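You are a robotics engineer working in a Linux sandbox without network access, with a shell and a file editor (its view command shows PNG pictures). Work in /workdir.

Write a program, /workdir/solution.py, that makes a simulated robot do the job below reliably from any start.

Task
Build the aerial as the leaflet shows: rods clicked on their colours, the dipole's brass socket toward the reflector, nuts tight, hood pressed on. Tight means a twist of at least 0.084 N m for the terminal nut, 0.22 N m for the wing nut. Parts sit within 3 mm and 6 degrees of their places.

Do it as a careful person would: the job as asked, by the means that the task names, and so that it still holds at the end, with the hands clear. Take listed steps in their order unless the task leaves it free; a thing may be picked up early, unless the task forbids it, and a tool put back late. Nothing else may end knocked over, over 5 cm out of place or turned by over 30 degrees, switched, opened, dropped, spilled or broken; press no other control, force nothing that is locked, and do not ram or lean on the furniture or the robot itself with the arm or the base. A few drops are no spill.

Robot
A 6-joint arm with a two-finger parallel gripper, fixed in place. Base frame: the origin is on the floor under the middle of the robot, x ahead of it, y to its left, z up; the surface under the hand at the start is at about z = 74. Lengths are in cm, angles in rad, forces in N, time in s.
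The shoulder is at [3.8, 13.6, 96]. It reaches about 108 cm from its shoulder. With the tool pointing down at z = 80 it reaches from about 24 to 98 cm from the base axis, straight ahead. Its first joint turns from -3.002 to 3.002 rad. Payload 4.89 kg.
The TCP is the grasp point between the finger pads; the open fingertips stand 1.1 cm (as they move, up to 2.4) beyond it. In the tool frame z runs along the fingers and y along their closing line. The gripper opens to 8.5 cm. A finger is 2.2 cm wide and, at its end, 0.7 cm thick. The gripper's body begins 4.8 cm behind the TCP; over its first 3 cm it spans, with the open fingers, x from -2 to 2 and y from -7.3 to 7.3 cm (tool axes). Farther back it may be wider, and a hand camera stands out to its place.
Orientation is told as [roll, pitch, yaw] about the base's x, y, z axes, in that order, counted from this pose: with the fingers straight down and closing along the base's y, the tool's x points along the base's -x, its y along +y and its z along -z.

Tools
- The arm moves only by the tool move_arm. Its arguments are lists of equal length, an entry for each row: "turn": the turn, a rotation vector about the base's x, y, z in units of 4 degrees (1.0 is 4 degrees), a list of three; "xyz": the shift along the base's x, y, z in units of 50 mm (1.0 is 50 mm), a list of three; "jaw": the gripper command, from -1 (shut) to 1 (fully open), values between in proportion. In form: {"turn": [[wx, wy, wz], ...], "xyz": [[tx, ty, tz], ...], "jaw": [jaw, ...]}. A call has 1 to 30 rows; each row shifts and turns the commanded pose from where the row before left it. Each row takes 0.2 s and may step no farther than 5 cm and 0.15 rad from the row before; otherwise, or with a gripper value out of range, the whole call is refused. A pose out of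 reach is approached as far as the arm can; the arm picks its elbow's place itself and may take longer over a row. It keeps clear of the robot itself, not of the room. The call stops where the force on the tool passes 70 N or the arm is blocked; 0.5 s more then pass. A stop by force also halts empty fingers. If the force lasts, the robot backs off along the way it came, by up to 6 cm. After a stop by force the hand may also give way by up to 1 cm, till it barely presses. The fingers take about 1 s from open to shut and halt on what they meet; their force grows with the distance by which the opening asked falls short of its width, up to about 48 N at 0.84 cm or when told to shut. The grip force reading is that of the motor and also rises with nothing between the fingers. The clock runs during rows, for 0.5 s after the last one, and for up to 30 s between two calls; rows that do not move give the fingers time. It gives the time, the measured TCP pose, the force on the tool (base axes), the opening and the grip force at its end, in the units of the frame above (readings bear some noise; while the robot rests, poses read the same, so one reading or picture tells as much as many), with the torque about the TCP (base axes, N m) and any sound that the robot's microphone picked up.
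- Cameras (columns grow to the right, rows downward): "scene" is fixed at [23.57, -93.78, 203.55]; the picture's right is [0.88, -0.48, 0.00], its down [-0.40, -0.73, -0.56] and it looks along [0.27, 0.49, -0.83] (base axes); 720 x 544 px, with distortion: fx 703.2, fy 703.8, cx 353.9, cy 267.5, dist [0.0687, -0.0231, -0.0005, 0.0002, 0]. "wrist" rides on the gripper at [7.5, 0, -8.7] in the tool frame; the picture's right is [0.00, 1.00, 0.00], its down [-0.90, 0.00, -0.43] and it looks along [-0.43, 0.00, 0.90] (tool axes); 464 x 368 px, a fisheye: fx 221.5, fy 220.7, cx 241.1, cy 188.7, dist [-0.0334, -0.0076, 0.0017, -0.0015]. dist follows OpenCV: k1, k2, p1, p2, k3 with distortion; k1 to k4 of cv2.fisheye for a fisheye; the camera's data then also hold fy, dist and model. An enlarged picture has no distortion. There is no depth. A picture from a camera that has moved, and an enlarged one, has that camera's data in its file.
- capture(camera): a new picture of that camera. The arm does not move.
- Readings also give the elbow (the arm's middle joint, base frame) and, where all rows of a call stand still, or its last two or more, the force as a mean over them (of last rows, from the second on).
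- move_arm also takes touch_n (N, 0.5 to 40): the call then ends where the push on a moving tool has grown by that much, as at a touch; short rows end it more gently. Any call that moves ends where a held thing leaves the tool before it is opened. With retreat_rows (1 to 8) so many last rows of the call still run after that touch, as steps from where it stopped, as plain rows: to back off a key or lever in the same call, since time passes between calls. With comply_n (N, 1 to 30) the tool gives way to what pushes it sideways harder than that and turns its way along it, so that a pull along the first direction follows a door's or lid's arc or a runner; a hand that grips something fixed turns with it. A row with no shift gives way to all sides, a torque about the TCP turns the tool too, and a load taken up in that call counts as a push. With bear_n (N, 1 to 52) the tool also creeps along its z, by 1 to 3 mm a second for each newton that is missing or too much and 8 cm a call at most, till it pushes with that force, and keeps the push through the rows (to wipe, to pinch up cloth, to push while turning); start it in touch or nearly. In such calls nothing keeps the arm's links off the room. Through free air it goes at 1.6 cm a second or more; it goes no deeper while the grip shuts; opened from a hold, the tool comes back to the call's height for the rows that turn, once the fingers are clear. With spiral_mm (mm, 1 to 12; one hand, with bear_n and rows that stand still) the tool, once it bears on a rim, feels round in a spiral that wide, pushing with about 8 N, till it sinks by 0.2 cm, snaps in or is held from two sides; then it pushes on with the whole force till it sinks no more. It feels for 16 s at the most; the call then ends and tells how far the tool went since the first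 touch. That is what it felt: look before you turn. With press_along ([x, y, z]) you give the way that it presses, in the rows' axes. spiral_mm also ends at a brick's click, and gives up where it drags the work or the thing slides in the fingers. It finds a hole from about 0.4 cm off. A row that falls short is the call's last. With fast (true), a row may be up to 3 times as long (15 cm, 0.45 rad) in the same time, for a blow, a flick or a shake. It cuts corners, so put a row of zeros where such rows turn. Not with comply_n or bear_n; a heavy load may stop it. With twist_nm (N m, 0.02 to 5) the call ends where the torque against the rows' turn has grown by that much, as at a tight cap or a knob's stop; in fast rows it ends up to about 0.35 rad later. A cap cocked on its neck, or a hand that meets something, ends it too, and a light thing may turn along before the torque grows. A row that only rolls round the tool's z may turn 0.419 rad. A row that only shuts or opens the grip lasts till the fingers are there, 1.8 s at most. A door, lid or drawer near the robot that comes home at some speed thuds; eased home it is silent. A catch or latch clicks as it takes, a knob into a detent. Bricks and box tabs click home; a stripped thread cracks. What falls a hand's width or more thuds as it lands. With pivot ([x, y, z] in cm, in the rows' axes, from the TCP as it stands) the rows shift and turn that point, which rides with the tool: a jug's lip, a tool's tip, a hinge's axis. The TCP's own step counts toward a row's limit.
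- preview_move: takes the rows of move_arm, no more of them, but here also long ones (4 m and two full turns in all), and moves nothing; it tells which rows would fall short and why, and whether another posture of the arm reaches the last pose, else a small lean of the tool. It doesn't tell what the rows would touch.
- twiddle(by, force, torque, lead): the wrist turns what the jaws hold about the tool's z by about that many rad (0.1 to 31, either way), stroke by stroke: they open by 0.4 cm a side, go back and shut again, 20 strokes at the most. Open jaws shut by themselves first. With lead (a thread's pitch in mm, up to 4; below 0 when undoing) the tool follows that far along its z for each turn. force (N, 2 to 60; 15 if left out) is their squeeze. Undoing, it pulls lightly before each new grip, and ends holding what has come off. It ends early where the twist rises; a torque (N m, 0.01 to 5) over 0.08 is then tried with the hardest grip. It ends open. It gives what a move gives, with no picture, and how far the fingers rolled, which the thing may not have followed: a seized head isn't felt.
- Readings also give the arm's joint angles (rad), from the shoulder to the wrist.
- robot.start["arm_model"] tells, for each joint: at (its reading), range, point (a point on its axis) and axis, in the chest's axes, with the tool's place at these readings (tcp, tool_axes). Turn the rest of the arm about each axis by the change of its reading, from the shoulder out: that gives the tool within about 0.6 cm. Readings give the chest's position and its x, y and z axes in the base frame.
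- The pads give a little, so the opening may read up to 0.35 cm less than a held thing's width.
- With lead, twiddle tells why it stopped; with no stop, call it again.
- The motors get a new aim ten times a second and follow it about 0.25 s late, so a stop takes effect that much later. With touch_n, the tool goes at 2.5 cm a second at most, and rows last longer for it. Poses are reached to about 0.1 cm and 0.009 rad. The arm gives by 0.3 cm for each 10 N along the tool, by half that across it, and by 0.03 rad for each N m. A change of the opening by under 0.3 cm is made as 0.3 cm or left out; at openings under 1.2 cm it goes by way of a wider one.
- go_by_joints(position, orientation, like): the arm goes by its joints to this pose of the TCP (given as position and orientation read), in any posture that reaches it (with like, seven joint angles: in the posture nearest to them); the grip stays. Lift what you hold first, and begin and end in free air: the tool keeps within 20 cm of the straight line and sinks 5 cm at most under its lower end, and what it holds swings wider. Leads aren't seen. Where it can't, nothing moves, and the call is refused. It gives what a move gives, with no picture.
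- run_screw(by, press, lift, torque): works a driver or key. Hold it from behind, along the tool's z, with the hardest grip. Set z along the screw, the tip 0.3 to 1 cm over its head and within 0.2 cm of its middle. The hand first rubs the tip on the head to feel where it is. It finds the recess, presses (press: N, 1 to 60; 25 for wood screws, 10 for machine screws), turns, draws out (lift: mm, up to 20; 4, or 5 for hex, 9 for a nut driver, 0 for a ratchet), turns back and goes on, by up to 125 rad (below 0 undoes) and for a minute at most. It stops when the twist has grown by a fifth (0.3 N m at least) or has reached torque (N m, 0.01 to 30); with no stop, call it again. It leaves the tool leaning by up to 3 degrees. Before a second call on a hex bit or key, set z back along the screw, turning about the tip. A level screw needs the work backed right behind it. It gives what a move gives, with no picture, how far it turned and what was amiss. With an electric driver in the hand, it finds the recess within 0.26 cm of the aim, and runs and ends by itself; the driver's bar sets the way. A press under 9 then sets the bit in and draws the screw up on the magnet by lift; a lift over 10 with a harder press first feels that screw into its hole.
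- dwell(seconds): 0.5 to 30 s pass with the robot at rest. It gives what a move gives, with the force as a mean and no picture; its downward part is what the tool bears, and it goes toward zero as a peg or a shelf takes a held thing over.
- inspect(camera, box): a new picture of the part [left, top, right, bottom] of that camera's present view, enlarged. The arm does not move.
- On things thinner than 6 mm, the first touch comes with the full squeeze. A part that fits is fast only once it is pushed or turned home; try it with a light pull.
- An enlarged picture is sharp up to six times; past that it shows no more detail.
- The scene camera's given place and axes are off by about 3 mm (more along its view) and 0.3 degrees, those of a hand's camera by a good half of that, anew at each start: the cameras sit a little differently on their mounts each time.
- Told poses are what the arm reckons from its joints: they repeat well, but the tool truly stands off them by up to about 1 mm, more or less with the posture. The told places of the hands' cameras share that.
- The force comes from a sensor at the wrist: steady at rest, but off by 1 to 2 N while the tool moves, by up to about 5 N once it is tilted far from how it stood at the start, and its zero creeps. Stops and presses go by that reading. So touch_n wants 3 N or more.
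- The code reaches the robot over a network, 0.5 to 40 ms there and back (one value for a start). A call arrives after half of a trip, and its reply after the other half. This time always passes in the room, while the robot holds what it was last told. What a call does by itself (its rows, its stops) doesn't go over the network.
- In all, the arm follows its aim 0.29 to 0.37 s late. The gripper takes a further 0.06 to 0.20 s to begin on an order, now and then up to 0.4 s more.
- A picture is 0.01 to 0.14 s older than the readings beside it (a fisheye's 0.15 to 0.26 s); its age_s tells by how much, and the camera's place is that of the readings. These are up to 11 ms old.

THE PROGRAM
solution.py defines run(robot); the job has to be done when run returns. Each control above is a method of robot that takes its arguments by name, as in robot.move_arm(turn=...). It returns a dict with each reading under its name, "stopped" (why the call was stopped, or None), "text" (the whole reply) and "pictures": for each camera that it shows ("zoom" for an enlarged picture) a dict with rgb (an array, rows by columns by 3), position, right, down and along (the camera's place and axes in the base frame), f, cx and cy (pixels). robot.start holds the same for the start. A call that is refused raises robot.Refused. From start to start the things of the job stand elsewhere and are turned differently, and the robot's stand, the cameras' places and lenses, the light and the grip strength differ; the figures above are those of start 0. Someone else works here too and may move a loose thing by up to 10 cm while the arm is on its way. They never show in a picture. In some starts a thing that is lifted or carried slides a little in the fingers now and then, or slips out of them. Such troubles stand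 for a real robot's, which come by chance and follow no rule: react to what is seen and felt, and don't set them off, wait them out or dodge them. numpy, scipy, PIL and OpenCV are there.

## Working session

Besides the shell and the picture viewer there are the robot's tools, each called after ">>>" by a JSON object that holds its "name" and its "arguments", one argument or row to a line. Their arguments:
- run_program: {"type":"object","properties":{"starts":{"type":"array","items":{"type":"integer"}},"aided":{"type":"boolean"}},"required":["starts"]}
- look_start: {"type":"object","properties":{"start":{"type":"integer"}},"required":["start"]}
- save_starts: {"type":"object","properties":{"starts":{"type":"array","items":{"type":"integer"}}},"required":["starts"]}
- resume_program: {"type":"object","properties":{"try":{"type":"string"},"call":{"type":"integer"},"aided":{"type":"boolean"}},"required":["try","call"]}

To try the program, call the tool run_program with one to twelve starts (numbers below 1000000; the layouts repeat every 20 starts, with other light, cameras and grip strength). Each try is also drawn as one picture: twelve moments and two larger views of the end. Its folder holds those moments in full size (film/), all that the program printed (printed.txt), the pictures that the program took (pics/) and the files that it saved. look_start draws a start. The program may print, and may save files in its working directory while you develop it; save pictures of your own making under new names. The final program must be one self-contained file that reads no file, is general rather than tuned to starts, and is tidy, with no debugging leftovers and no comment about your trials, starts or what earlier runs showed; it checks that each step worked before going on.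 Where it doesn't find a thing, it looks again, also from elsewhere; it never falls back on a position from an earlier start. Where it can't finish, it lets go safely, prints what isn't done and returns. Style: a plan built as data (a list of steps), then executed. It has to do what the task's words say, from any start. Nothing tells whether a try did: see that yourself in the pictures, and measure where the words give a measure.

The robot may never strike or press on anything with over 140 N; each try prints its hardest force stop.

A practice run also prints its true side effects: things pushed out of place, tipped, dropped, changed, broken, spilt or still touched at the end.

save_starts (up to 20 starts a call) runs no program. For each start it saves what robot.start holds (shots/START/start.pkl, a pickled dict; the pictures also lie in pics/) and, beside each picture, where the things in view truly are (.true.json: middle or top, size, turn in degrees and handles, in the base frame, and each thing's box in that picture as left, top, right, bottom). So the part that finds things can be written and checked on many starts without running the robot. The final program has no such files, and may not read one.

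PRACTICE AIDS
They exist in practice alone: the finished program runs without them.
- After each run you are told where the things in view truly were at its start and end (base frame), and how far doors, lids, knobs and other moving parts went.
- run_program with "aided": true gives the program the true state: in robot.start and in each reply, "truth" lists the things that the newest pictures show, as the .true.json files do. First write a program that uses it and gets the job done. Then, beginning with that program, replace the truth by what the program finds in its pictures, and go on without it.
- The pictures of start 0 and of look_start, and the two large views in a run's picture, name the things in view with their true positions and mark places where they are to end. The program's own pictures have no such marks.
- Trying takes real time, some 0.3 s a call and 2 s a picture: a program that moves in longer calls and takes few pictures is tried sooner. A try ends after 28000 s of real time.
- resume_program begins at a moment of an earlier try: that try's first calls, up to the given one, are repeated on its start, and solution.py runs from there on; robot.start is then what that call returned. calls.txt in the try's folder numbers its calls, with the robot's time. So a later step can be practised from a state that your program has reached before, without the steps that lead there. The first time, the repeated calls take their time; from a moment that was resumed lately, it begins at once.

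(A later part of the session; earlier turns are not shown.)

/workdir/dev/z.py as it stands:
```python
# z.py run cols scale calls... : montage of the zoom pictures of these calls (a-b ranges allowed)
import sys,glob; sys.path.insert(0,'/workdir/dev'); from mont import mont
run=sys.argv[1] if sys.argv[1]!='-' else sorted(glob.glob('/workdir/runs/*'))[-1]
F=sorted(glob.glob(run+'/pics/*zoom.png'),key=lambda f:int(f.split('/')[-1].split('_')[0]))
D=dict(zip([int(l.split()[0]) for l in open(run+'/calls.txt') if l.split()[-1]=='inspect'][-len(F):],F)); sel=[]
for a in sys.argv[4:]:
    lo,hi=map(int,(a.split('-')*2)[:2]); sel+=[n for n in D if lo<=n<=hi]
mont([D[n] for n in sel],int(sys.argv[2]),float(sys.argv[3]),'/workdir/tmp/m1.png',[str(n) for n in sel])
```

>>> {"name": "run_program", "arguments": {
  "starts": [1030,1031,1032,1033,1034,1035],
  "aided": false
}}

```text
start 1030: the program ran to its end; ended at 1805 s after 712 calls; force stops 0; side effects: wj dipole is still touched; picture: runs/079_start1030/film.png
truly, at the start (base frame, cm): reflector bar middle [70.2, -53.8, 75.0], turned 177.0 degrees; balun board middle [64.3, -26.0, 74.6], turned 159.0 degrees; wing nut middle [35.7, -24.4, 74.7], turned -30.0 degrees; folded dipole middle [47.1, -45.4, 76.8], turned -91.0 degrees; terminal nut middle [46.1, -27.4, 74.6], turned -110.0 degrees; terminal nut middle [48.9, -22.4, 74.6], turned -17.0 degrees; weather hood middle [68.8, -13.8, 75.4], turned 132.0 degrees; director rod middle [46.2, 5.1, 75.0], turned 0.0 degrees; director rod middle [68.7, 22.0, 75.0], turned 146.0 degrees; director rod middle [64.6, 1.1, 75.0], turned 149.0 degrees; director rod middle [58.7, 38.6, 75.0], turned -82.0 degrees; director rod middle [37.4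, 0.8, 75.0], turned 170.0 degrees; short batten middle [50.9, -39.0, 75.2], turned -89.0 degrees
truly, at the end (base frame, cm): reflector bar middle [56.2, 7.9, 81.0], turned 10.0 degrees; balun board middle [64.3, -26.0, 74.6], turned 159.0 degrees; wing nut middle [56.3, 7.8, 82.2], turned -15.0 degrees; folded dipole middle [56.2, 0.6, 83.0], turned -90.0 degrees; terminal nut middle [46.1, -27.4, 74.6], turned -110.0 degrees; terminal nut middle [48.9, -22.4, 74.6], turned -17.0 degrees; weather hood middle [68.8, -13.8, 75.4], turned 132.0 degrees; director rod middle [44.9, 28.9, 75.0], turned 14.0 degrees; director rod middle [68.7, 22.0, 75.0], turned 146.0 degrees; director rod middle [47.8, 47.1, 75.5], turned -75.0 degrees; director rod middle [58.7, 38.6, 75.0], turned -82.0 degrees; director rod middle [37.4, 0.8, 75.0], turned 170.0 degrees; long batten middle [61.5, 21.8, 75.2], turned -105.0 degrees; leaflet middle [89.6, -6.2, 87.3], turned -90.0 degrees; short batten middle [50.9, -39.0, 75.2], turned -89.0 degrees
 140 SETBACK the reflector slipped out of the fingers op [1.8, 1.8, 0.83, 0.83]
lay_on, reflector: the reflector slipped out of the fingers
 285 SETBACK the dipole does not go onto its seat op [4.21, 4.21, 4.21, 4.21]
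click_on, dipole: the dipole does not go onto its seat
 324 SETBACK the dipole does not go onto its seat op [4.21, 4.21, 4.21, 4.21]
click_on, dipole: the dipole does not go onto its seat
 363 SETBACK the dipole does not go onto its seat op [4.21, 4.21, 4.21, 4.21]
click_on, dipole: the dipole does not go onto its seat
 402 SETBACK the dipole does not go onto its seat op [4.21, 4.21, 4.21, 4.21]
click_on, dipole: the dipole does not go onto its seat
 441 SETBACK the dipole does not go onto its seat op [4.21, 4.21, 4.21, 4.21]
click_on, dipole: the dipole does not go onto its seat
 480 SETBACK the dipole does not go onto its seat op [4.21, 4.21, 4.21, 4.21]
click_on, dipole: the dipole does not go onto its seat
 517 SETBACK the dipole does not go onto its seat op [4.21, 4.21, 4.21, 4.21]
click_on, dipole: the dipole does not go onto its seat
 556 SETBACK the dipole does not go onto its seat op [4.21, 4.21, 4.21, 4.21]
click_on, dipole: the dipole does not go onto its seat
 595 SETBACK the dipole does not go onto its seat op [4.21, 4.21, 4.21, 4.21]
click_on, dipole: the dipole does not go onto its seat
 634 SETBACK the dipole does not go onto its seat op [4.21, 4.21, 4.21, 4.21]
click_on, dipole: the dipole does not go onto its seat
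 673 SETBACK the dipole does not go onto its seat op [4.21, 4.21, 4.21, 4.21]
click_on, dipole: the dipole does not go onto its seat
 712 SETBACK the dipole does not go onto its seat op [4.21, 4.21, 4.21, 4.21]
click_on, dipole: the dipole does not go onto its seat
 712 FAILED click_on dipole

start 1031: the program ran to its end; ended at 1265 s after 826 calls; force stops 0; side effects: none; picture: runs/079_start1031/film.png
truly, at the start (base frame, cm): 
truly, at the end (base frame, cm): reflector bar middle [56.3, 7.8, 79.8], turned -90.0 degrees; wing nut middle [56.3, 7.8, 81.7], turned 82.0 degrees; folded dipole middle [56.3, 0.5, 81.0], turned -90.0 degrees; weather hood middle [56.3, 0.0, 83.1], turned 90.0 degrees; director rod middle [56.3, -6.5, 80.3], turned 90.0 degrees; director rod middle [56.3, -12.0, 80.3], turned 90.0 degrees; director rod middle [56.3, -17.5, 80.3], turned -90.0 degrees; director rod middle [56.3, -23.0, 80.3], turned -89.0 degrees; director rod middle [56.3, -28.5, 80.3], turned 90.0 degrees; short batten middle [59.2, -36.0, 75.2], turned -72.0 degrees; narrow board middle [57.8, -48.9, 74.4], turned -87.0 degrees; leaflet middle [89.7, -6.2, 87.3], turned -91.0 degrees
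 826 BUILT

start 1032: the program ran to its end; ended at 1229 s after 817 calls; force stops 0; side effects: none; picture: runs/079_start1032/film.png
truly, at the start (base frame, cm): 
truly, at the end (base frame, cm): reflector bar middle [56.3, 7.8, 79.8], turned 89.0 degrees; wing nut middle [56.3, 7.8, 81.7], turned 80.0 degrees; folded dipole middle [56.3, 0.5, 81.0], turned -90.0 degrees; weather hood middle [56.3, 0.0, 83.1], turned 90.0 degrees; director rod middle [56.3, -6.5, 80.3], turned -90.0 degrees; director rod middle [56.3, -12.0, 80.3], turned -90.0 degrees; director rod middle [56.3, -17.5, 80.3], turned -90.0 degrees; director rod middle [56.3, -23.0, 80.3], turned 90.0 degrees; director rod middle [56.3, -28.5, 80.3], turned -90.0 degrees; short batten middle [52.8, -40.0, 75.2], turned -90.0 degrees; narrow board middle [52.2, -51.6, 74.4], turned -87.0 degrees; leaflet middle [89.2, -4.6, 87.3], turned -87.0 degrees
 817 BUILT

start 1033: the program ran to its end; ended at 1461 s after 947 calls; force stops 0; side effects: none; picture: runs/079_start1033/film.png
truly, at the start (base frame, cm): 
truly, at the end (base frame, cm): reflector bar middle [56.3, 2.9, 79.8], turned 88.0 degrees; wing nut middle [56.3, 2.8, 81.7], turned -130.0 degrees; folded dipole middle [56.3, -4.5, 81.0], turned -90.0 degrees; weather hood middle [56.3, -5.0, 83.1], turned 90.0 degrees; director rod middle [56.3, -11.5, 80.3], turned 90.0 degrees; director rod middle [56.3, -17.0, 80.3], turned 90.0 degrees; director rod middle [56.3, -22.5, 80.3], turned 90.0 degrees; director rod middle [56.3, -28.0, 80.3], turned -90.0 degrees; director rod middle [56.3, -33.5, 80.3], turned -90.0 degrees; short batten middle [52.8, -45.0, 75.2], turned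 -90.0 degrees; narrow board middle [52.5, -57.0, 74.4], turned -89.0 degrees; leaflet middle [88.6, -8.2, 87.3], turned -89.0 degrees
 679 SETBACK the red rod slipped out of the fingers op [2.56, 2.56, 1.57, 1.57]
click_on, red rod: the red rod slipped out of the fingers
 947 BUILT

start 1034: the program ran to its end; ended at 1399 s after 946 calls; force stops 0; side effects: none; picture: runs/079_start1034/film.png
truly, at the start (base frame, cm): reflector bar middle [57.3, 30.7, 75.5], turned 109.0 degrees; balun board middle [77.9, -8.9, 74.6], turned 151.0 degrees; wing nut middle [51.7, 15.1, 74.7], turned 104.0 degrees; folded dipole middle [68.7, 5.9, 76.3], turned 175.0 degrees; terminal nut middle [81.1, 32.2, 74.6], turned 86.0 degrees; terminal nut middle [66.0, 25.2, 75.2], turned -85.0 degrees; weather hood middle [104.0, 10.3, 75.9], turned -23.0 degrees; director rod middle [38.1, 64.2, 76.7], turned -45.0 degrees; director rod middle [37.4, 34.0, 75.0], turned 34.0 degrees; director rod middle [46.9, 54.1, 75.0], turned 32.0 degrees; director rod middle [37.4, 75.3, 75.0], turned 100.0 degrees; director rod middle [21.9, 69.1, 75.0], turned 166.0 degrees; short batten middle [75.5, 11.5, 75.2], turned -44.0 degrees
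truly, at the end (base frame, cm): reflector bar middle [44.9, 48.8, 79.8], turned 135.0 degrees; wing nut middle [44.9, 48.9, 81.7], turned 126.0 degrees; folded dipole middle [50.1, 43.7, 81.0], turned -45.0 degrees; weather hood middle [50.4, 43.3, 83.1], turned 135.0 degrees; director rod middle [55.0, 38.7, 80.3], turned -45.0 degrees; director rod middle [58.9, 34.9, 80.3], turned -45.0 degrees; director rod middle [62.8, 31.0, 80.3], turned 135.0 degrees; director rod middle [66.7, 27.1, 80.3], turned 135.0 degrees; director rod middle [70.6, 23.2, 80.3], turned 135.0 degrees; short batten middle [75.5, 11.5, 75.2], turned -44.0 degrees; narrow board middle [92.1, 7.1, 74.4], turned -55.0 degrees; leaflet middle [79.5, 57.8, 87.3], turned -37.0 degrees
 118 SETBACK the reflector slipped out of the fingers op [1.81, 1.81, 0.97, 0.97]
lay_on, reflector: the reflector slipped out of the fingers
 866 SETBACK the blue rod does not go onto its seat op [2.0, 2.0, 2.0, 2.0]
click_on, blue rod: the blue rod does not go onto its seat
 909 SETBACK the blue rod does not go onto its seat op [2.0, 2.0, 2.0, 2.0]
click_on, blue rod: the blue rod does not go onto its seat
 946 BUILT

start 1035: the program ran to its end; ended at 1354 s after 885 calls; force stops 1, the hardest at 74 N; side effects: none; picture: runs/079_start1035/film.png
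truly, at the start (base frame, cm): reflector bar middle [45.0, -6.9, 75.0], turned 79.0 degrees; balun board middle [31.7, -55.9, 75.2], turned -1.0 degrees; wing nut middle [43.4, -54.6, 74.7], turned 126.0 degrees; folded dipole middle [40.3, -24.5, 76.1], turned 77.0 degrees; terminal nut middle [54.8, -61.8, 74.6], turned -136.0 degrees; terminal nut middle [63.3, -59.2, 74.6], turned -130.0 degrees; weather hood middle [73.3, -37.0, 75.4], turned -91.0 degrees; director rod middle [32.6, 20.1, 75.5], turned -157.0 degrees; director rod middle [37.3, 37.8, 75.1], turned 125.0 degrees; director rod middle [39.1, 16.5, 76.7], turned -81.0 degrees; director rod middle [57.3, 4.9, 75.0], turned 40.0 degrees; director rod middle [33.6, 12.0, 75.0], turned -85.0 degrees; narrow board middle [43.5, -49.3, 74.4], turned -78.0 degrees; short batten middle [45.1, -34.9, 75.2], turned -87.0 degrees
truly, at the end (base frame, cm): reflector bar middle [51.3, 7.8, 79.8], turned 90.0 degrees; wing nut middle [51.3, 7.8, 81.7], turned 74.0 degrees; folded dipole middle [51.3, 0.5, 81.0], turned -90.0 degrees; weather hood middle [51.3, 0.0, 83.1], turned -90.0 degrees; director rod middle [51.3, -6.5, 80.3], turned 90.0 degrees; director rod middle [51.3, -12.0, 80.3], turned -90.0 degrees; director rod middle [51.3, -17.5, 80.3], turned -90.0 degrees; director rod middle [51.3, -23.0, 80.3], turned 91.0 degrees; director rod middle [51.3, -28.5, 80.3], turned -90.0 degrees; short batten middle [45.1, -34.9, 75.2], turned -87.0 degrees; narrow board middle [43.5, -49.3, 74.4], turned -78.0 degrees; leaflet middle [80.2, -2.3, 87.3], turned -106.0 degrees
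 208 SETBACK the fingers did not close on the wing nut as they should op [2.64, 0.8, 2.64, 2.64]
screw_on, wing nut: the fingers did not close on the wing nut as they should
 885 BUILT
```

```bash
cd /workdir; awk '$1>=125 && $1<=290' runs/079_start1030/log.txt | cut -c1-200; python3 dev/z.py runs/079_start1030 5 0.55 131-200
```

```text
 132 study reflector True [70.1 -53.8 75.0] tilt 0 lift -0.01 
 132 pick reflector w1.80 lean 0/0 hold [2.52 0.00 2.33] out [-0.0 0.0 3.0] to [56.2 7.7 80.0] tilt 0
 138   gripped 1.8
 139     move_arm {} 25 p [58.92 7.47 88.27] F [-0.1 -0.8 0.3] M [0.13 -0.02 0.02] op 0.83 stopped in row 22: the held thing left the tool 
 140 SETBACK the reflector slipped out of the fingers op [1.8, 1.8, 0.83, 0.83]
 161 identify missing []
 170 study reflector True [63.3 0.3 77.6] tilt 18 lift 0.03 
 170 pick reflector w1.80 lean 18/0 hold [2.52 0.00 2.33] out [-0.0 -0.0 3.0] to [56.2 7.7 80.0] tilt 0
 176   gripped 1.8
 178   in_hand reflector near [-0.02 0.02 -0.00][0.0 0.0 0.0] 0.54 far [0.00 0.02 -0.07][0.0 -0.3 0.0] 0.60 
 180   brought reflector [-0.04 0.02 -0.03]
 183 === done True lay_on reflector t 251.8 cpu 48
 192 study wing nut True [35.7 -24.4 74.7] tilt 89 lift 0.00 
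 192 pick wing nut w3.70 lean 39/21 hold [-0.34 -0.00 2.15] out [0.0 -0.0 3.0] to [38.8 -33.6 74.3] tilt 28
 198   gripped 3.71
 200   in_hand wing nut near [0.09 -0.07 0.00][-0.0 0.0 0.0] 0.51 far [0.05 -0.06 0.11][-0.0 4.4 0.0] 0.66 
 202     move_arm {'touch_n': 3} 8 p [38.72 -32.94 77.02] F [0.1 -0.6 2.1] M [0.14 0.02 0.01] op 3.71 stopped in row 8: touch 
 214 study wing nut True [38.8 -33.5 74.8] tilt 0 lift 0.00 
 214 pick wing nut w3.70 lean 0/0 hold [0.00 0.00 2.10] out [0.0 -0.0 3.0] to [56.2 7.7 80.8] tilt 0
 220   gripped 3.67
 222   in_hand wing nut near [0.10 0.08 0.00][-0.0 -0.0 -0.0] 0.49 far [0.04 0.08 0.10][-0.0 0.0 0.0] 0.51 
 224     move_arm {'touch_n': 5} 8 p [56.32 7.76 84.60] F [-0.3 -0.1 1.8] M [-0.01 -0.03 0.00] op 3.67 stopped in row 5: touch 
 226     move_arm {'bear_n': 8, 'spiral_mm': 4, 'press_along': [0, 0, -1]} 10 p [56.37 7.83 84.33] F [-0.2 -0.8 1.3] M [0.04 -0.03 0.02] op 3.67 stopped in row 10: it sank and bears again, or is held 
 229     move_arm {'touch_n': 5} 5 p [56.37 7.82 84.34] F [-0.4 -0.8 1.2] M [0.07 -0.04 0.01] op 3.67 stopped in row 3: touch 
 230   brought wing nut [-0.12 0.11 0.62]
 232     move_arm {'bear_n': 4} 16 p [56.32 7.80 84.28] F [-2.2 -3.1 2.4] M [0.00 -0.19 0.05] op 3.67  
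 240     move_arm {'twist_nm': 0.23099999999999998} 4 p [56.35 7.78 83.79] F [-2.8 -2.0 2.0] M [0.03 0.00 0.03] op 2.38 stopped in row 2: the torque grew by the amount asked 
 250   stroke wing nut [0.07 0.03 0.02] [-0.1 -0.7 1.0] 9 [0.03 0.03 0.04 0.34 2.38 3.57] side [4 3 4 4 3 5 5 5 1]
 251 === done True screw_on wing nut t 344.0 cpu 51
 251 === done True make_room dipole t 344.0 cpu 51
 260 study dipole True [47.0 -45.4 76.8] tilt 18 lift 0.04 
 260 pick dipole w4.20 lean 18/0 hold [2.58 0.50 1.49] out [-0.0 0.0 3.0] to [56.2 -0.1 80.0] tilt 0
 266   gripped 4.21
 268   in_hand dipole near [0.13 0.03 0.00][0.0 -0.0 -0.0] 0.45 far [0.11 0.03 0.07][-0.0 -0.7 0.0] 0.55 
 270     move_arm {'touch_n': 5} 11 p [59.04 -0.07 84.42] F [-0.1 0.0 2.2] M [0.01 -0.10 0.02] op 4.21 stopped in row 3: touch 
 272     move_arm {'bear_n': 8, 'spiral_mm': 4, 'press_along': [0, 0, -1]} 10 p [58.83 -0.35 84.43] F [3.6 -2.1 9.8] M [-0.23 0.08 0.08] op 4.21  the tool went since the first touch: [-0.18, -0.31, 0.
 274     move_arm {'touch_n': 5} 12 p [58.72 -0.09 84.46] F [-0.3 -0.4 1.8] M [-0.07 -0.02 0.02] op 4.21 stopped in row 3: touch 
 276     move_arm {'bear_n': 8, 'spiral_mm': 4, 'press_along': [0, 0, -1]} 10 p [58.70 0.07 84.43] F [-2.1 -1.2 8.2] M [-0.18 0.14 0.02] op 4.21  the tool went since the first touch: [-0.03, 0.04, 0.0
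 278     move_arm {'touch_n': 5} 12 p [58.72 0.05 84.45] F [-1.0 -0.6 1.7] M [0.02 -0.07 0.02] op 4.21 stopped in row 3: touch 
 280     move_arm {'bear_n': 8, 'spiral_mm': 4, 'press_along': [0, 0, -1]} 10 p [58.67 0.10 84.47] F [-0.3 -1.4 8.6] M [-0.19 0.03 0.05] op 4.21  the tool went since the first touch: [-0.07, 0.07, 0.0
 282     move_arm {'touch_n': 5} 12 p [58.72 0.06 84.47] F [-0.8 0.3 2.3] M [-0.09 -0.05 0.01] op 4.21 stopped in row 3: touch 
 284     move_arm {'bear_n': 8, 'spiral_mm': 4, 'press_along': [0, 0, -1]} 10 p [58.67 -0.35 84.44] F [2.4 0.2 10.0] M [-0.01 -0.01 0.03] op 4.21  the tool went since the first touch: [-0.06, -0.37, 0
 285 SETBACK the dipole does not go onto its seat op [4.21, 4.21, 4.21, 4.21]
 288     move_arm {'touch_n': 3} 20 p [74.18 -36.86 77.63] F [0.2 -0.8 2.0] M [0.10 -0.01 0.03] op 4.21 stopped in row 16: touch 
```

View /workdir/tmp/m1.png

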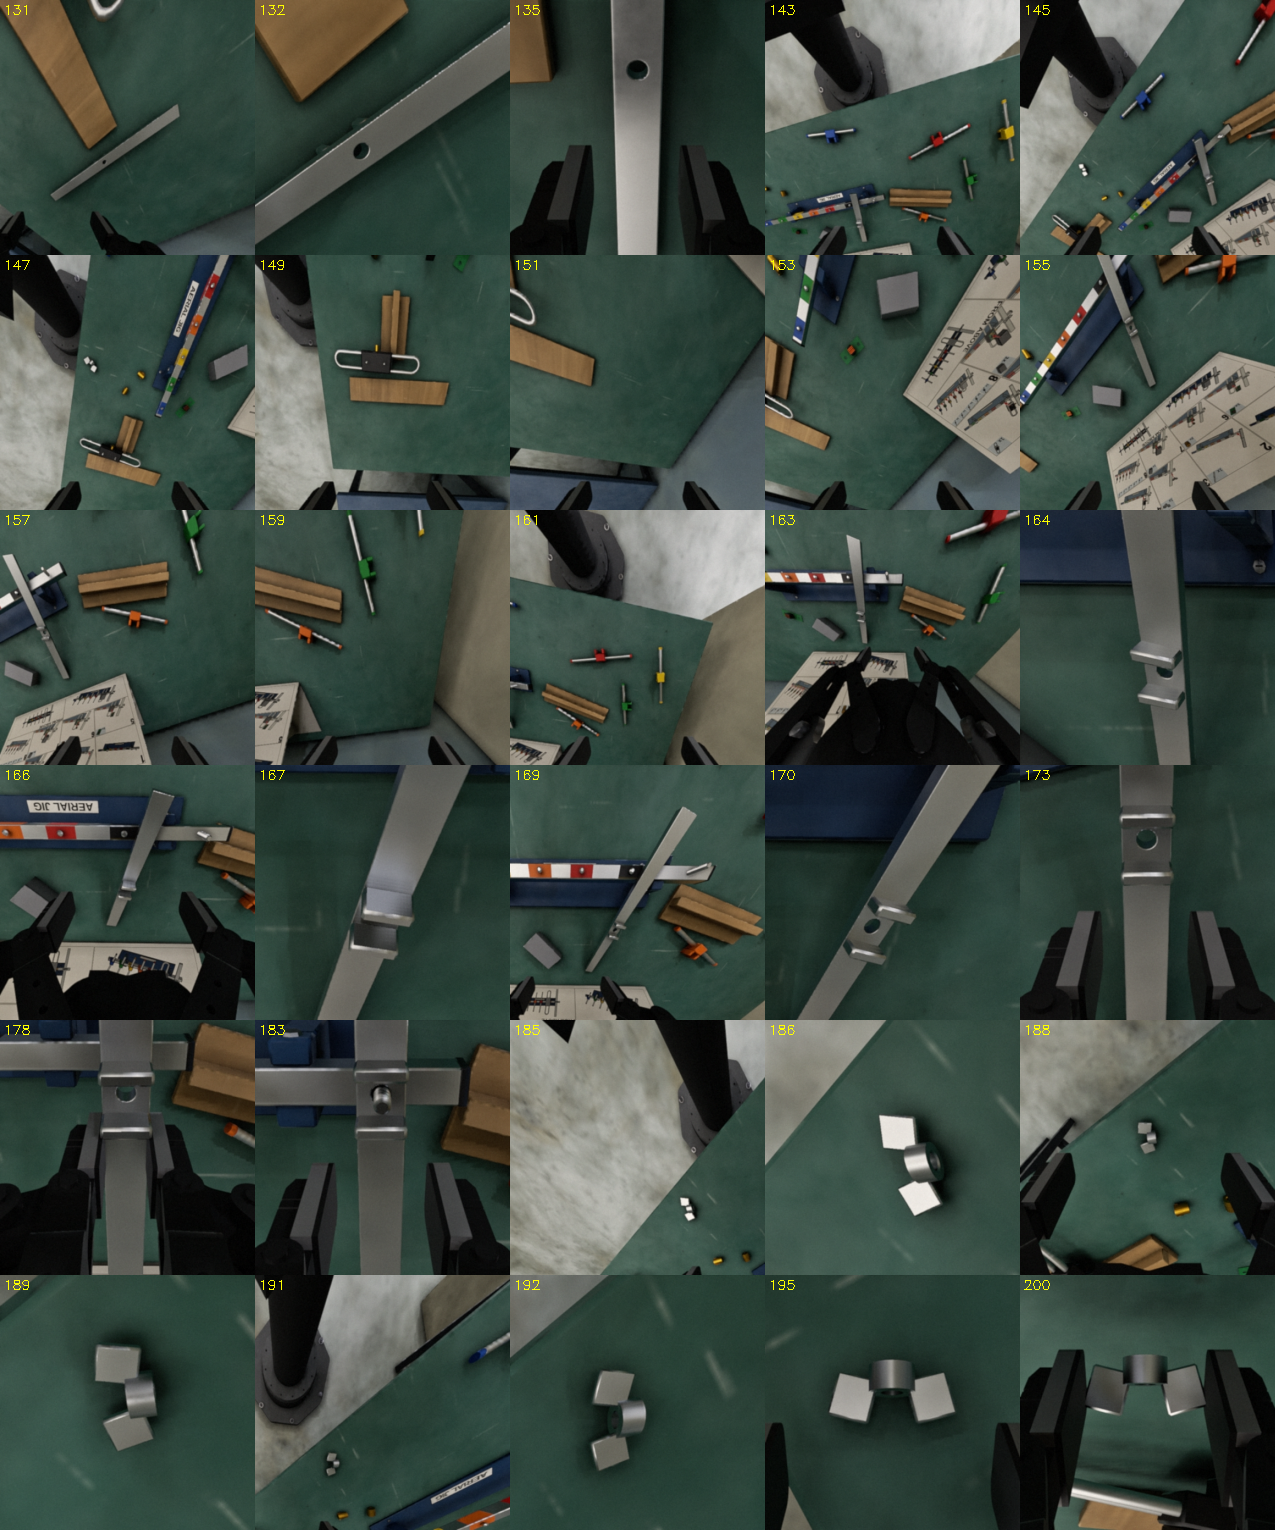

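```bash
cd /workdir; cat src/55_fitting.py; sed -n 195,300p src/60_eyes.py
```

```text
# ---------------------------------------------------------------- finding a thing's pose

WOODEN = ("board", "long batten", "short batten")
FLAT = ("jig", "leaflet", *WOODEN)
STEADY = ("dipole", "hood", "balun", "reflector")

# A wing nut on its side may roll on its hub by this much, till a wing meets the bench.
WING_ROLL = 0.29


def rests_of(kind):
    """The axes with which a kind of thing can lie on the bench; upright comes first."""
    rolled = rot(np.array(both(WING_ROLL))[:, None] * Z) @ X
    ways = {"hood": [X / 2, Y / 2], "dipole": [Y / 2, Y / 1.2], "wing nut": [X / 2, X / 1.5, *rolled / 2]}
    sides = np.pi * np.array(ways.get(kind, [Y / 2]))
    return rot([0 * X] if kind in FLAT else [0 * X, *sides, *-sides, np.pi * Y])


def laid(shape, middles, axes, lifts=0.0):
    """Poses with these axes whose middles lie over these places, and whose lowest points are at the lifts."""
    places = middles - axes @ shape.middle
    places[..., 2] = BENCH_Z + np.asarray(lifts) - (axes[..., 2, :] @ shape.hull.T).min(-1)
    return pose(places, axes)


def lowest(shape, poses):
    return (poses[..., 2, :3] @ shape.hull.T).min(-1) + poses[..., 2, 3] - BENCH_Z


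class Search:
    """Breeds poses of a thing till they explain the colours in some views."""

    def __init__(self, thing, views, known, dice):
        self.kind, self.shape, self.dice = thing.kind, thing.shape, dice
        self.evidence = [Evidence(view, self.shape, known) for view in views]
        self.area = self.shape.shown.sum(1).max()

    def weigh(self, poses, samples=None):
        count = len(self.shape.skin)
        some = slice(None) if samples is None or samples >= count else self.dice.permutation(count)[:samples]
        scale = count / min(samples or count, count)
        return sum(e.weigh(poses, some) for e in self.evidence) * scale / self.area

    def score(self, poses, samples=None):
        """The evidence for each pose, less what is unlikely in it: lying high or askew, or turned as this thing seldom is."""
        support, seen = self.weigh(poses, samples)
        askew = np.sqrt(np.maximum(1 - np.abs(poses[:, 2, :3]).max(-1) ** 2, 0))
        overturned = (self.kind in STEADY) * (poses[:, 2, 2] < 0.5)
        averted = (self.kind == "leaflet") * (np.sum(poses[:, :2, 1] * poses[:, :2, 3], -1) < 0)
        rolled = (self.kind == "reflector") * np.abs(poses[:, 2, 0] * poses[:, 2, 2])
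        doubt = 0.03 * lowest(self.shape, poses) + 0.12 * (np.minimum(askew, 0.3) + overturned) + 0.3 * rolled + averted
        surplus = support - seen * doubt - 0.2
        return np.where(surplus > 0, surplus, surplus / (seen + 0.2))

    def quality(self, T):
        """The share of what is seen of the thing that speaks for this pose, and how much is seen."""
        support, seen = self.weigh(T[None])[:, 0]
        return support / max(seen, 0.25), seen

    def seeds(self, allowed, count):
        """Poses that put some point of the thing where its colour shows; most lie flat on the bench."""
        shape, dice, loose = self.shape, self.dice, self.kind not in FLAT
        eyes, places, areas = np.split(np.concatenate([e.spots() for e in self.evidence]), [3, 6], axis=1)
        areas = areas[:, 0] * allowed(places)
        if not areas.any():
            return np.zeros((0, 4, 4))
        crowd = np.unique(np.round(places[:, :2] / 3), axis=0, return_inverse=True)[1].ravel()
        odds = areas / np.sqrt(np.bincount(crowd, areas)[crowd] + 1e-9)
        chosen = dice.choice(len(places), count, p=odds / odds.sum())
        pitches = loose * dice.normal(0, 0.4, (count, 1)) * (dice.random((count, 1)) < 0.25)
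        axes = rot(dice.uniform(-np.pi, np.pi, (count, 1)) * Z) @ rot(pitches * X) @ dice.choice(rests_of(self.kind), count)
        poses = laid(shape, np.zeros((count, 3)), axes, loose * dice.choice([0, 0, 0, 0, 3, 6], count))
        main = shape.skin[self.evidence[0].colour_of == 0, :3]
        anchors = at(poses, shape.middle) + 0.7 * (axes @ (dice.choice(main, count) - shape.middle)[..., None])[..., 0] + 0.3 * Z
        eyes, rays = eyes[chosen], (places - eyes)[chosen]
        return shifted(poses, eyes + rays * (anchors - eyes)[:, 2:] / rays[:, 2:] - anchors)

    def offspring(self, poses, stride):
        n, shape, dice = len(poses), self.shape, self.dice
        sizes = stride * np.exp(dice.uniform(-2.2, 0, (n, 1)))
        halves = (shape.high - shape.low) / 2
        axes, lifts = poses[:, :3, :3], lowest(shape, poses)
        steps = axes @ (sizes * dice.normal(size=(n, 3)) * np.sqrt(halves / halves.mean()))[..., None]
        middles = at(poses, shape.middle) + steps[..., 0]
        axes = rot(sizes * dice.normal(size=(n, 1)) / shape.radius * Z) @ axes
        leap = dice.random(n)
        if self.kind in FLAT:
            return laid(shape, middles, rot(np.pi * (leap < 0.1)[:, None] * Z) @ axes)
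        levers = np.sqrt(np.square(halves).sum() - np.square(halves))
        axes = axes @ rot(1.5 * sizes * dice.normal(size=(n, 3)) / levers * (dice.random((n, 3)) < 0.3))
        flips = np.eye(3)[dice.choice(3, n, p=halves / halves.sum())] * dice.integers(1, 4, (n, 1)) * np.pi / 2
        axes = axes @ rot(flips * (leap < 0.12)[:, None])
        nearest = np.eye(3)[np.abs(axes[:, 2]).argmax(-1)] * np.sign(axes[:, 2])
        axes = rot(swing_onto((axes @ nearest[..., None])[..., 0], Z) * (leap > 0.85)[:, None]) @ axes
        tops = np.where(lifts > 2.5, 11, 3)
        lifts = lifts + 1.5 * sizes[:, 0] * dice.normal(size=n) * (dice.random(n) < 0.35)
        return laid(shape, middles, axes, np.clip(lifts, 0, tops) * (dice.random(n) > 0.1))

    def distinct(self, poses, scores, count, apart):
        """The best poses that differ from each other."""
        order = np.argsort(-scores)[:400]
        marks = carry(poses[order], self.shape.middle + np.diag(np.maximum(self.shape.high - self.shape.low, 3) / 2))
        keep, free = [], np.ones(len(order), bool)
        while free.any() and len(keep) < count:
            keep.append(free.argmax())
            free &= np.linalg.norm(marks - marks[keep[-1]], axis=-1).max(-1) > apart
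        return poses[order[keep]]

    def run(self, allowed, guesses=(), count=8000):
        """The best pose, or None where nothing of the thing's colour shows."""
        poses = np.concatenate([self.seeds(allowed, count), np.reshape(guesses, (-1, 4, 4))])
        if not len(poses):
            return None
        poses = np.concatenate([self.distinct(poses, self.score(poses, 120), 40, 1.2), np.reshape(guesses, (-1, 4, 4))])
        size = 0.5 + 0.1 * self.shape.radius
        for keep, stride, samples in [(20, 1.5, 150)] * 3 + [(10, 1.0, 250)] * 4 + [(4, 0.6, 500)] * 4 + [(1, 0.3, 900)] * 3:
            brood = np.repeat(poses, 120000 // samples // len(poses), 0)
            poses = np.concatenate([poses, self.offspring(brood, stride * size)])
            poses = self.distinct(poses, self.score(poses, samples) - 9 * ~allowed(at(poses, self.shape.middle)), keep, 1.2)
        return poses[0]


def contour(shape, T, view, depth):
    """The edges of a shape that a view shows: places, unit normals in the picture, and weights."""
    eye = at(inv(T), view.eye)
    core, tangent, first, second, rounding = np.split(shape.edges, [3, 6, 9, 12], axis=1)
    sight = unit(eye - core)
    facing = np.c_[np.sum(first * sight, -1), np.sum(second * sight, -1)]
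    bulge, across = unit(first + second), unit(np.cross(tangent, sight))
    across *= np.where(np.sum(across * bulge, -1) < 0, -1, 1)[:, None]
    crease = (facing > 0.08).all(-1)
    places = core + rounding * np.where(crease[:, None], bulge, across)
    lit = (np.c_[first @ T[2, :3], second @ T[2, :3]] > 0.4) & (facing > 0)
    mirror = np.array([s.colour == "metal" and not s.round for s in shape.solids])[shape.edge_solid]
    weights = np.where(mirror, np.where(lit.any(-1), 1.0, 0.15), np.where(crease, 0.25, 1.0))
    weights = np.where(shape.edge_solid < 0, 1.0, weights) * (facing.max(-1) >= 0)
    weights *= np.linalg.norm(np.cross(tangent, sight), axis=-1) * ~shape.hides(places, eye, shape.edge_solid)
    places = carry(T, places)
    pixels, distance = view.project(places)
    cells, inside = view.cells(pixels)
    weights *= inside & (distance < depth[cells] + 0.4)
    along = unit(view.project(places + 0.01 * tangent @ T[:3, :3].T)[0] - pixels)
    keep = weights > 0.05
    return places[keep], (along[:, ::-1] * [1, -1])[keep], weights[keep]


def common_shift(strength, normals, weights, reach):
    """The shift of all edge samples together that puts most of them on edges, as an offset along each normal."""
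    shifts = np.array(list(itertools.product(np.linspace(-reach, reach, 21), repeat=2)))
    shifts = shifts[np.linalg.norm(shifts, axis=1) <= reach]
    widened = maximum_filter1d(strength, 2 * int(reach / 16) + 1, axis=1)
    cells = np.round(normals @ shifts.T).astype(int) + strength.shape[1] // 2
    votes = weights @ np.take_along_axis(widened, cells, 1) * (1 - 0.3 * np.square(shifts / reach).sum(-1))
    return normals @ shifts[votes.argmax()]


def edge_offsets(view, pixels, normals, weights, reach):
    """How far along each normal the matching edge lies, in pixels, and how far that may be trusted (0 to 1)."""
    steps = np.arange(-np.ceil(reach) - 4, np.ceil(reach) + 5)
    lines = pixels[:, None] + steps[:, None] * normals[:, None]
    profile = sum(cv2.remap(view.smooth, (lines + side * (normals[:, ::-1] * [1, -1])[:, None]).astype(np.float32), None,
                            cv2.INTER_LINEAR, borderMode=cv2.BORDER_REPLICATE) for side in (-2, 0, 2)) / 3
    slope = np.linalg.norm(profile[:, 2:] - profile[:, :-2], axis=-1)
    left, middle, right = slope[:, :-2], slope[:, 1:-1], slope[:, 2:]
    clarity = middle ** 2 / (middle ** 2 + 0.04 ** 2)
    strength = clarity * middle ** 0.3
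    apart = (steps[2:-2] - common_shift(strength, normals, weights, reach)[:, None]) / max(0.6 * reach, 2.0)
    peaks = (middle >= left) & (middle >= right)
    best = (np.arange(len(pixels)), np.argmax(strength * peaks * np.exp(-np.square(apart)), -1))
    between = (right - left)[best] / np.maximum(2 * (2 * middle - left - right)[best], 1e-6)
    return steps[2:-2][best[1]] + np.clip(between, -0.5, 0.5), (clarity * peaks / (1 + np.square(2 * apart)))[best]


def nudged(T, step, centre):
    return shifted(turned(T, step[3:], centre), step[:3])


def edge_equations(shape, T, view, depth, reach):
    """Weighted rows that tie a small shift and turn of the pose, about its middle, to the edges seen (in cm)."""
    places, normals, weights = contour(shape, T, view, depth)
    if len(places) < 4:
        return np.zeros((0, 3)), np.zeros((0, 3)), np.zeros(0), np.zeros(0), np.zeros(2)
    pixels, distance = view.project(places)
    scale = view.f / np.median(distance)
    offsets, clarity = edge_offsets(view, pixels, normals, weights, max(reach * scale, 1.0))
    planes = np.c_[normals, -np.sum(normals * (pixels - view.centre), -1) / view.f] @ view.camera[:3, :3].T
    planes *= (view.f / distance / scale)[:, None]
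    trust = weights * clarity
    return places, planes, offsets / scale, trust * min(scale / 30, 1.5) ** 2, np.array([trust.sum(), weights.sum()])


def fit_edges(shape, T, views, known, freedom, reach=0.35, axes=np.eye(3)):
    """Refines a pose by the edges in some views; freedom gives how far it may shift (cm) and turn (rad) on each of the axes.

    Returns the pose and the share of its edges that were found.
    """
    depths = [cv2.erode(view.expect(known)[0], np.ones((3, 3))).ravel() for view in views]
    springs = np.kron(np.eye(2), axes) * 0.03 / freedom
    stiffness, moved = springs @ springs.T, np.zeros(6)
    for span in np.geomspace(reach, 0.05, 8):
        centre = at(T, shape.middle)
        *columns, tallies = zip(*(edge_equations(shape, T, view, depth, span) for view, depth in zip(views, depths)))
        places, planes, offsets, trust = map(np.concatenate, columns)
        rows = np.c_[planes, np.cross(places - centre, planes)]
        step = np.linalg.solve(rows.T * trust @ rows + stiffness, rows.T * trust @ offsets - stiffness @ moved)
        T, moved = nudged(T, step, centre), moved + step
    found, shown = sum(tallies) + np.array([0, 1e-6])
    return T, found / shown


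def fit_mount(jig, views, known, gains):
    """The correction of the camera's mount with which views of the jig from several sides agree; refines the jig's pose."""
    stiffness = np.diag((0.25 / np.array([2, 2, 0.015, 0.0005, 0.0005, 0.1, 0.2, 0.2, 0.2, 0.004, 0.004, 0.004])) ** 2)
    correction, moved = pose(), np.zeros(12)
    jig.pose = laid(jig.shape, jig.middle(), rot(swing_onto(jig.pose[:3, 2], Z)) @ jig.pose[:3, :3])
    depths = [cv2.erode(view.expect(known)[0], np.ones((3, 3))).ravel() for view in views]
    for span in np.geomspace(1.2, 0.05, 10):
        centre, normal, right = jig.middle(), stiffness.copy(), -stiffness @ moved
        for view, depth in zip(views, depths):
            places, planes, offsets, trust, _ = edge_equations(jig.shape, jig.pose, view, depth, span)
            axes = view.tool[:3, :3]
            rows = np.c_[planes, np.cross(places - centre, planes), -planes @ axes, -np.cross(places - view.eye, planes) @ axes]
            normal, right = normal + rows.T * trust @ rows, right + rows.T * trust @ offsets
        step = np.linalg.solve(normal, right)
        jig.pose, moved = nudged(jig.pose, step[:6], centre), moved + step
        correction = nudged(correction, step[6:], at(correction, views[0].told[:3, 3]))
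        for view in views:
            view.adjust(correction, gains)
    return correction


def reds_at(view, places):
    """The red channel of a view at a grid of places."""
    return cv2.remap(view.rgb, view.project(places)[0].astype(np.float32), None, cv2.INTER_LINEAR)[..., 0]


def knurl_lead(T, views):
    """How much rougher the side of a terminal nut looks on its upper half than on its lower."""
    roughness = np.full(2, 1e-3)
    for view in views:
        eye = at(inv(T), view.eye)
        angles = np.arctan2(eye[1], eye[0]) + np.linspace(-0.9, 0.9, 37)
        for half, heights in enumerate((np.linspace(0.15, 0.6, 6), np.linspace(1.0, 1.55, 6))):
            places = np.array([np.c_[0.64 * np.cos(angles), 0.64 * np.sin(angles), np.full(37, z)] for z in heights])
            shades = np.log(reds_at(view, carry(T, places)).mean(0) + 20)
            roughness[half] += np.sort(np.abs(np.diff(shades[::2], 2)))[:-3].mean()
    return np.log(roughness[1] / roughness[0])


def hollow_lead(T, views):
    """How much more the underside of a hood than its top looks like a bright rim round a dark hollow."""
    square, lead = ring(1, 9, 48) / np.abs(ring(1, 9, 48)).max(-1, keepdims=True), 0.0
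    borders = np.array([square * (SHAPES["hood"].high - inset) for inset in (0.06, 0.15, 0.5, 0.7)])
    for view in views:
        for side, height in ((-1, 0), (1, SHAPES["hood"].high[2])):
            shades = np.log(reds_at(view, carry(T, borders + height * Z)) + 10.0)
            facing = side * unit(at(inv(T), view.eye) - height * Z)[2]
            lead -= side * max(facing, 0) * (np.median(shades[:2].max(0) - shades[2:].mean(0)) - 0.25)
    return lead
        fits = [fit_edges(SHAPES["pad"], T, [view], [], SIDEWAYS, 0.25, view.tool[:3, :3])[0] for T in pads]
        return np.mean((inv(view.tool) @ fits)[:, 1, 3])

    def correct(self, correction, views):
        self.correction = correction
        for view in views:
            view.adjust(correction, self.gains)

    def calibrate(self, earlier):
        """Sees the jig and the fingers from several sides, which tells how the camera sits; then corrects the poses."""
        jig, views, fingers = self.room.things["jig"], [], []
        for yaw, x in ((-1.6, 14.0), (0.0, 2.0), (1.6, 8.0)):
            target = at(jig.pose, (x, 0, BOOM_TOP))
            tools, costs = self.stances(target, SIGHTS, [yaw, 0.7 * yaw, 0.4 * yaw], (0, 15, 30), (19, 24))
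            costs[self.room.gap(tools, FULL_OPENING).min(-1) < 2.5] = np.inf
            for tool in tools[costs.argmin()] if np.isfinite(costs.min()) else []:
                self.arm.travel(tool)
                views += [self.view(target, 10), self.view(target, 5)]
            fingers.append(self.view(at(self.arm.tool, fingertip(FULL_OPENING) * Z), FULL_OPENING / 2 + 1.5))
        self.correct(fit_mount(jig, views, self.known(jig), self.gains), fingers)
        aside = np.clip(np.median([self.off_centre(view) for view in fingers]), -0.15, 0.15)
        self.correct(shifted(self.correction, -aside * Y), earlier + views)
        jig.pose = fit_edges(jig.shape, jig.pose, views, self.known(jig), LEVEL, 0.2)[0]
        for thing in self.room.others(jig):
            freedom = LEVEL if thing.kind in FLAT else LOOSE
            thing.pose = fit_edges(thing.shape, thing.pose, earlier, self.known(thing), freedom, 0.6)[0]

    def viewpoints(self, thing, yaw):
        """Three tool poses from which as much as may be of a thing shows; None if the hand can't get near."""
        target, shape = thing.middle(), thing.shape
        yaws = wrap(yaw + np.radians([0, 45, -45, 90, -90, 135, -135]))
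        tools, costs = self.stances(target, SIGHTS, yaws, (0, 15, 30, 45, -25), (21, 26, 33), (0, 25, -25))
        marks = carry(thing.pose, shape.skin[self.dice.permutation(len(shape.skin))[:50], :3]) + 0.2 * Z
        near = [t for t in self.room.others(thing) if t.distance(target[None], 20)[0] < 20]
        best, chosen = np.inf, None
        for i in np.argsort(costs):
            if costs[i] < best and self.room.gap(tools[i], FULL_OPENING).min() > 2.2:
                hidden = np.mean([np.any([t.shape.hides(carry(inv(t.pose), marks), at(inv(t.pose), eye)) for t in near], 0)
                                  for eye in at(tools[i], self.mount[:3, 3])])
                best, chosen = min((best, chosen), (costs[i] + 1.5 * hidden + 3 * hidden ** 2, i), key=lambda pair: pair[0])
        return None if chosen is None else tools[chosen]

    def follow(self, things, views):
        """Seeks near by those of the things that the views show to have moved."""
        for thing in [t for t in things if not t.built and t.pose is not None and self.gone(t, views)]:
            search, before = self.search(thing, views), thing.middle()
            T = search.run(lambda places: np.linalg.norm(places - before, axis=-1) < 14 + thing.shape.radius)
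            thing.pose = self.aligned(thing, T, views) if T is not None and search.quality(T)[0] > FOUND + 0.1 else None

    def study(self, thing, yaw=0.0):
        """Measures a thing's pose from close by; tells whether it was there to be measured."""
        before, wide, close = thing.middle(), [], []
        self.arm.spread()
        tools = self.viewpoints(thing, yaw)
        if tools is None:
            return thing.lose()
        for tool in tools if gap(self.arm.aim, tools[0])[0] < gap(self.arm.aim, tools[-1])[0] else tools[::-1]:
            self.arm.travel(tool)
            wide.append(self.view(before, max(11, thing.shape.radius + 2)))
            close.append(self.view(before, min(thing.shape.radius + 1.6, 4.8)))
        self.follow([thing] + self.room.others(thing), wide)
        if thing.pose is None or np.linalg.norm(thing.middle() - before) > 1.5:
            return False
        views = close + wide if thing.shape.radius > 4 else close
        search = self.search(thing, views)
        T = search.run(lambda places: np.linalg.norm(places - before, axis=-1) < 3 + 0.3 * thing.shape.radius, [thing.pose], 4000)
        fits = [self.settled(thing, *fit_edges(thing.shape, T, views, self.known(thing), LOOSE), views)]
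        fits += self.rivals(thing, T, search, views) if thing.kind in ("reflector", "dipole") else []
        T, edges = max(fits, key=lambda fit: search.quality(fit[0])[0] + fit[1])
        thing.pose = self.right_way_round(thing, T, search, close)
        if search.quality(thing.pose)[0] + edges < 0.55 or edges < 0.25:
            return thing.lose()
        return np.linalg.norm(thing.middle() - before) < 1.5

    def settled(self, thing, T, edges, views):
        """The pose laid flat on the bench, where that fits the edges about as well and clashes with nothing."""
        upward = T[:3, :3] @ max(rests_of(thing.kind)[:, 2], key=lambda up: up @ T[2, :3])
        swing = swing_onto(upward, Z)
        flat = laid(thing.shape, at(T, thing.shape.middle), rot(swing) @ T[:3, :3])
        flat, share = fit_edges(thing.shape, flat, views, self.known(thing), FLUSH, 0.2 + 1.5 * np.linalg.norm(swing))
        free = self.room.clearance(carry(flat, thing.shape.outline), 0.0, (thing,), bench=False) > -0.1
        return (flat, share) if free and share > 0.85 * edges else (shifted(T, max(-lowest(thing.shape, T), 0) * Z), edges)

    def rivals(self, thing, T, search, views):
        """More fits of a long thing of one colour, which looks much the same tipped over or shifted along its length."""
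        shape, known, across = thing.shape, self.known(thing), unit(np.cross(T[:3, 1], Z))
        level = np.c_[across, np.cross(Z, across), Z]
        middles = carry(pose(at(T, shape.middle), level), [(x, y, 0) for x in spread(1.6, 0.1) for y in spread(1.6, 0.15)])
        tipped = [rot(yaw * Z) @ level @ rest for rest in rests_of(thing.kind)[1:-1] for yaw in (0, np.pi)]
        grids = [laid(shape, middles, np.tile(axes, (len(middles), 1, 1))) for axes in tipped]
        return ([fit_edges(shape, grid[search.score(grid).argmax()], views, known, FLUSH) for grid in grids]
                + [self.settled(thing, *fit_edges(shape, T @ pose(y * Y), views, known, LOOSE), views) for y in both(0.45)])

    def locate(self, thing):
        """Measures a thing's pose, seeking it by turns over the whole bench and round the jig if need be."""
        turns = itertools.cycle((False, True))
        for attempt in range(6):
            if thing.pose is None:
                self.survey(next(turns))
            if thing.pose is not None and self.study(thing, self.dice.uniform(-1.5, 1.5) * (attempt > 1)):
                return
        raise Setback("the %s is not to be found" % thing.name)

    def still_there(self, thing):
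        """Whether a picture of what lies before the fingers agrees with a thing's pose."""
        views = [self.view(self.focus(thing, thing.pose), min(thing.shape.radius + 1.5, 5))]
```

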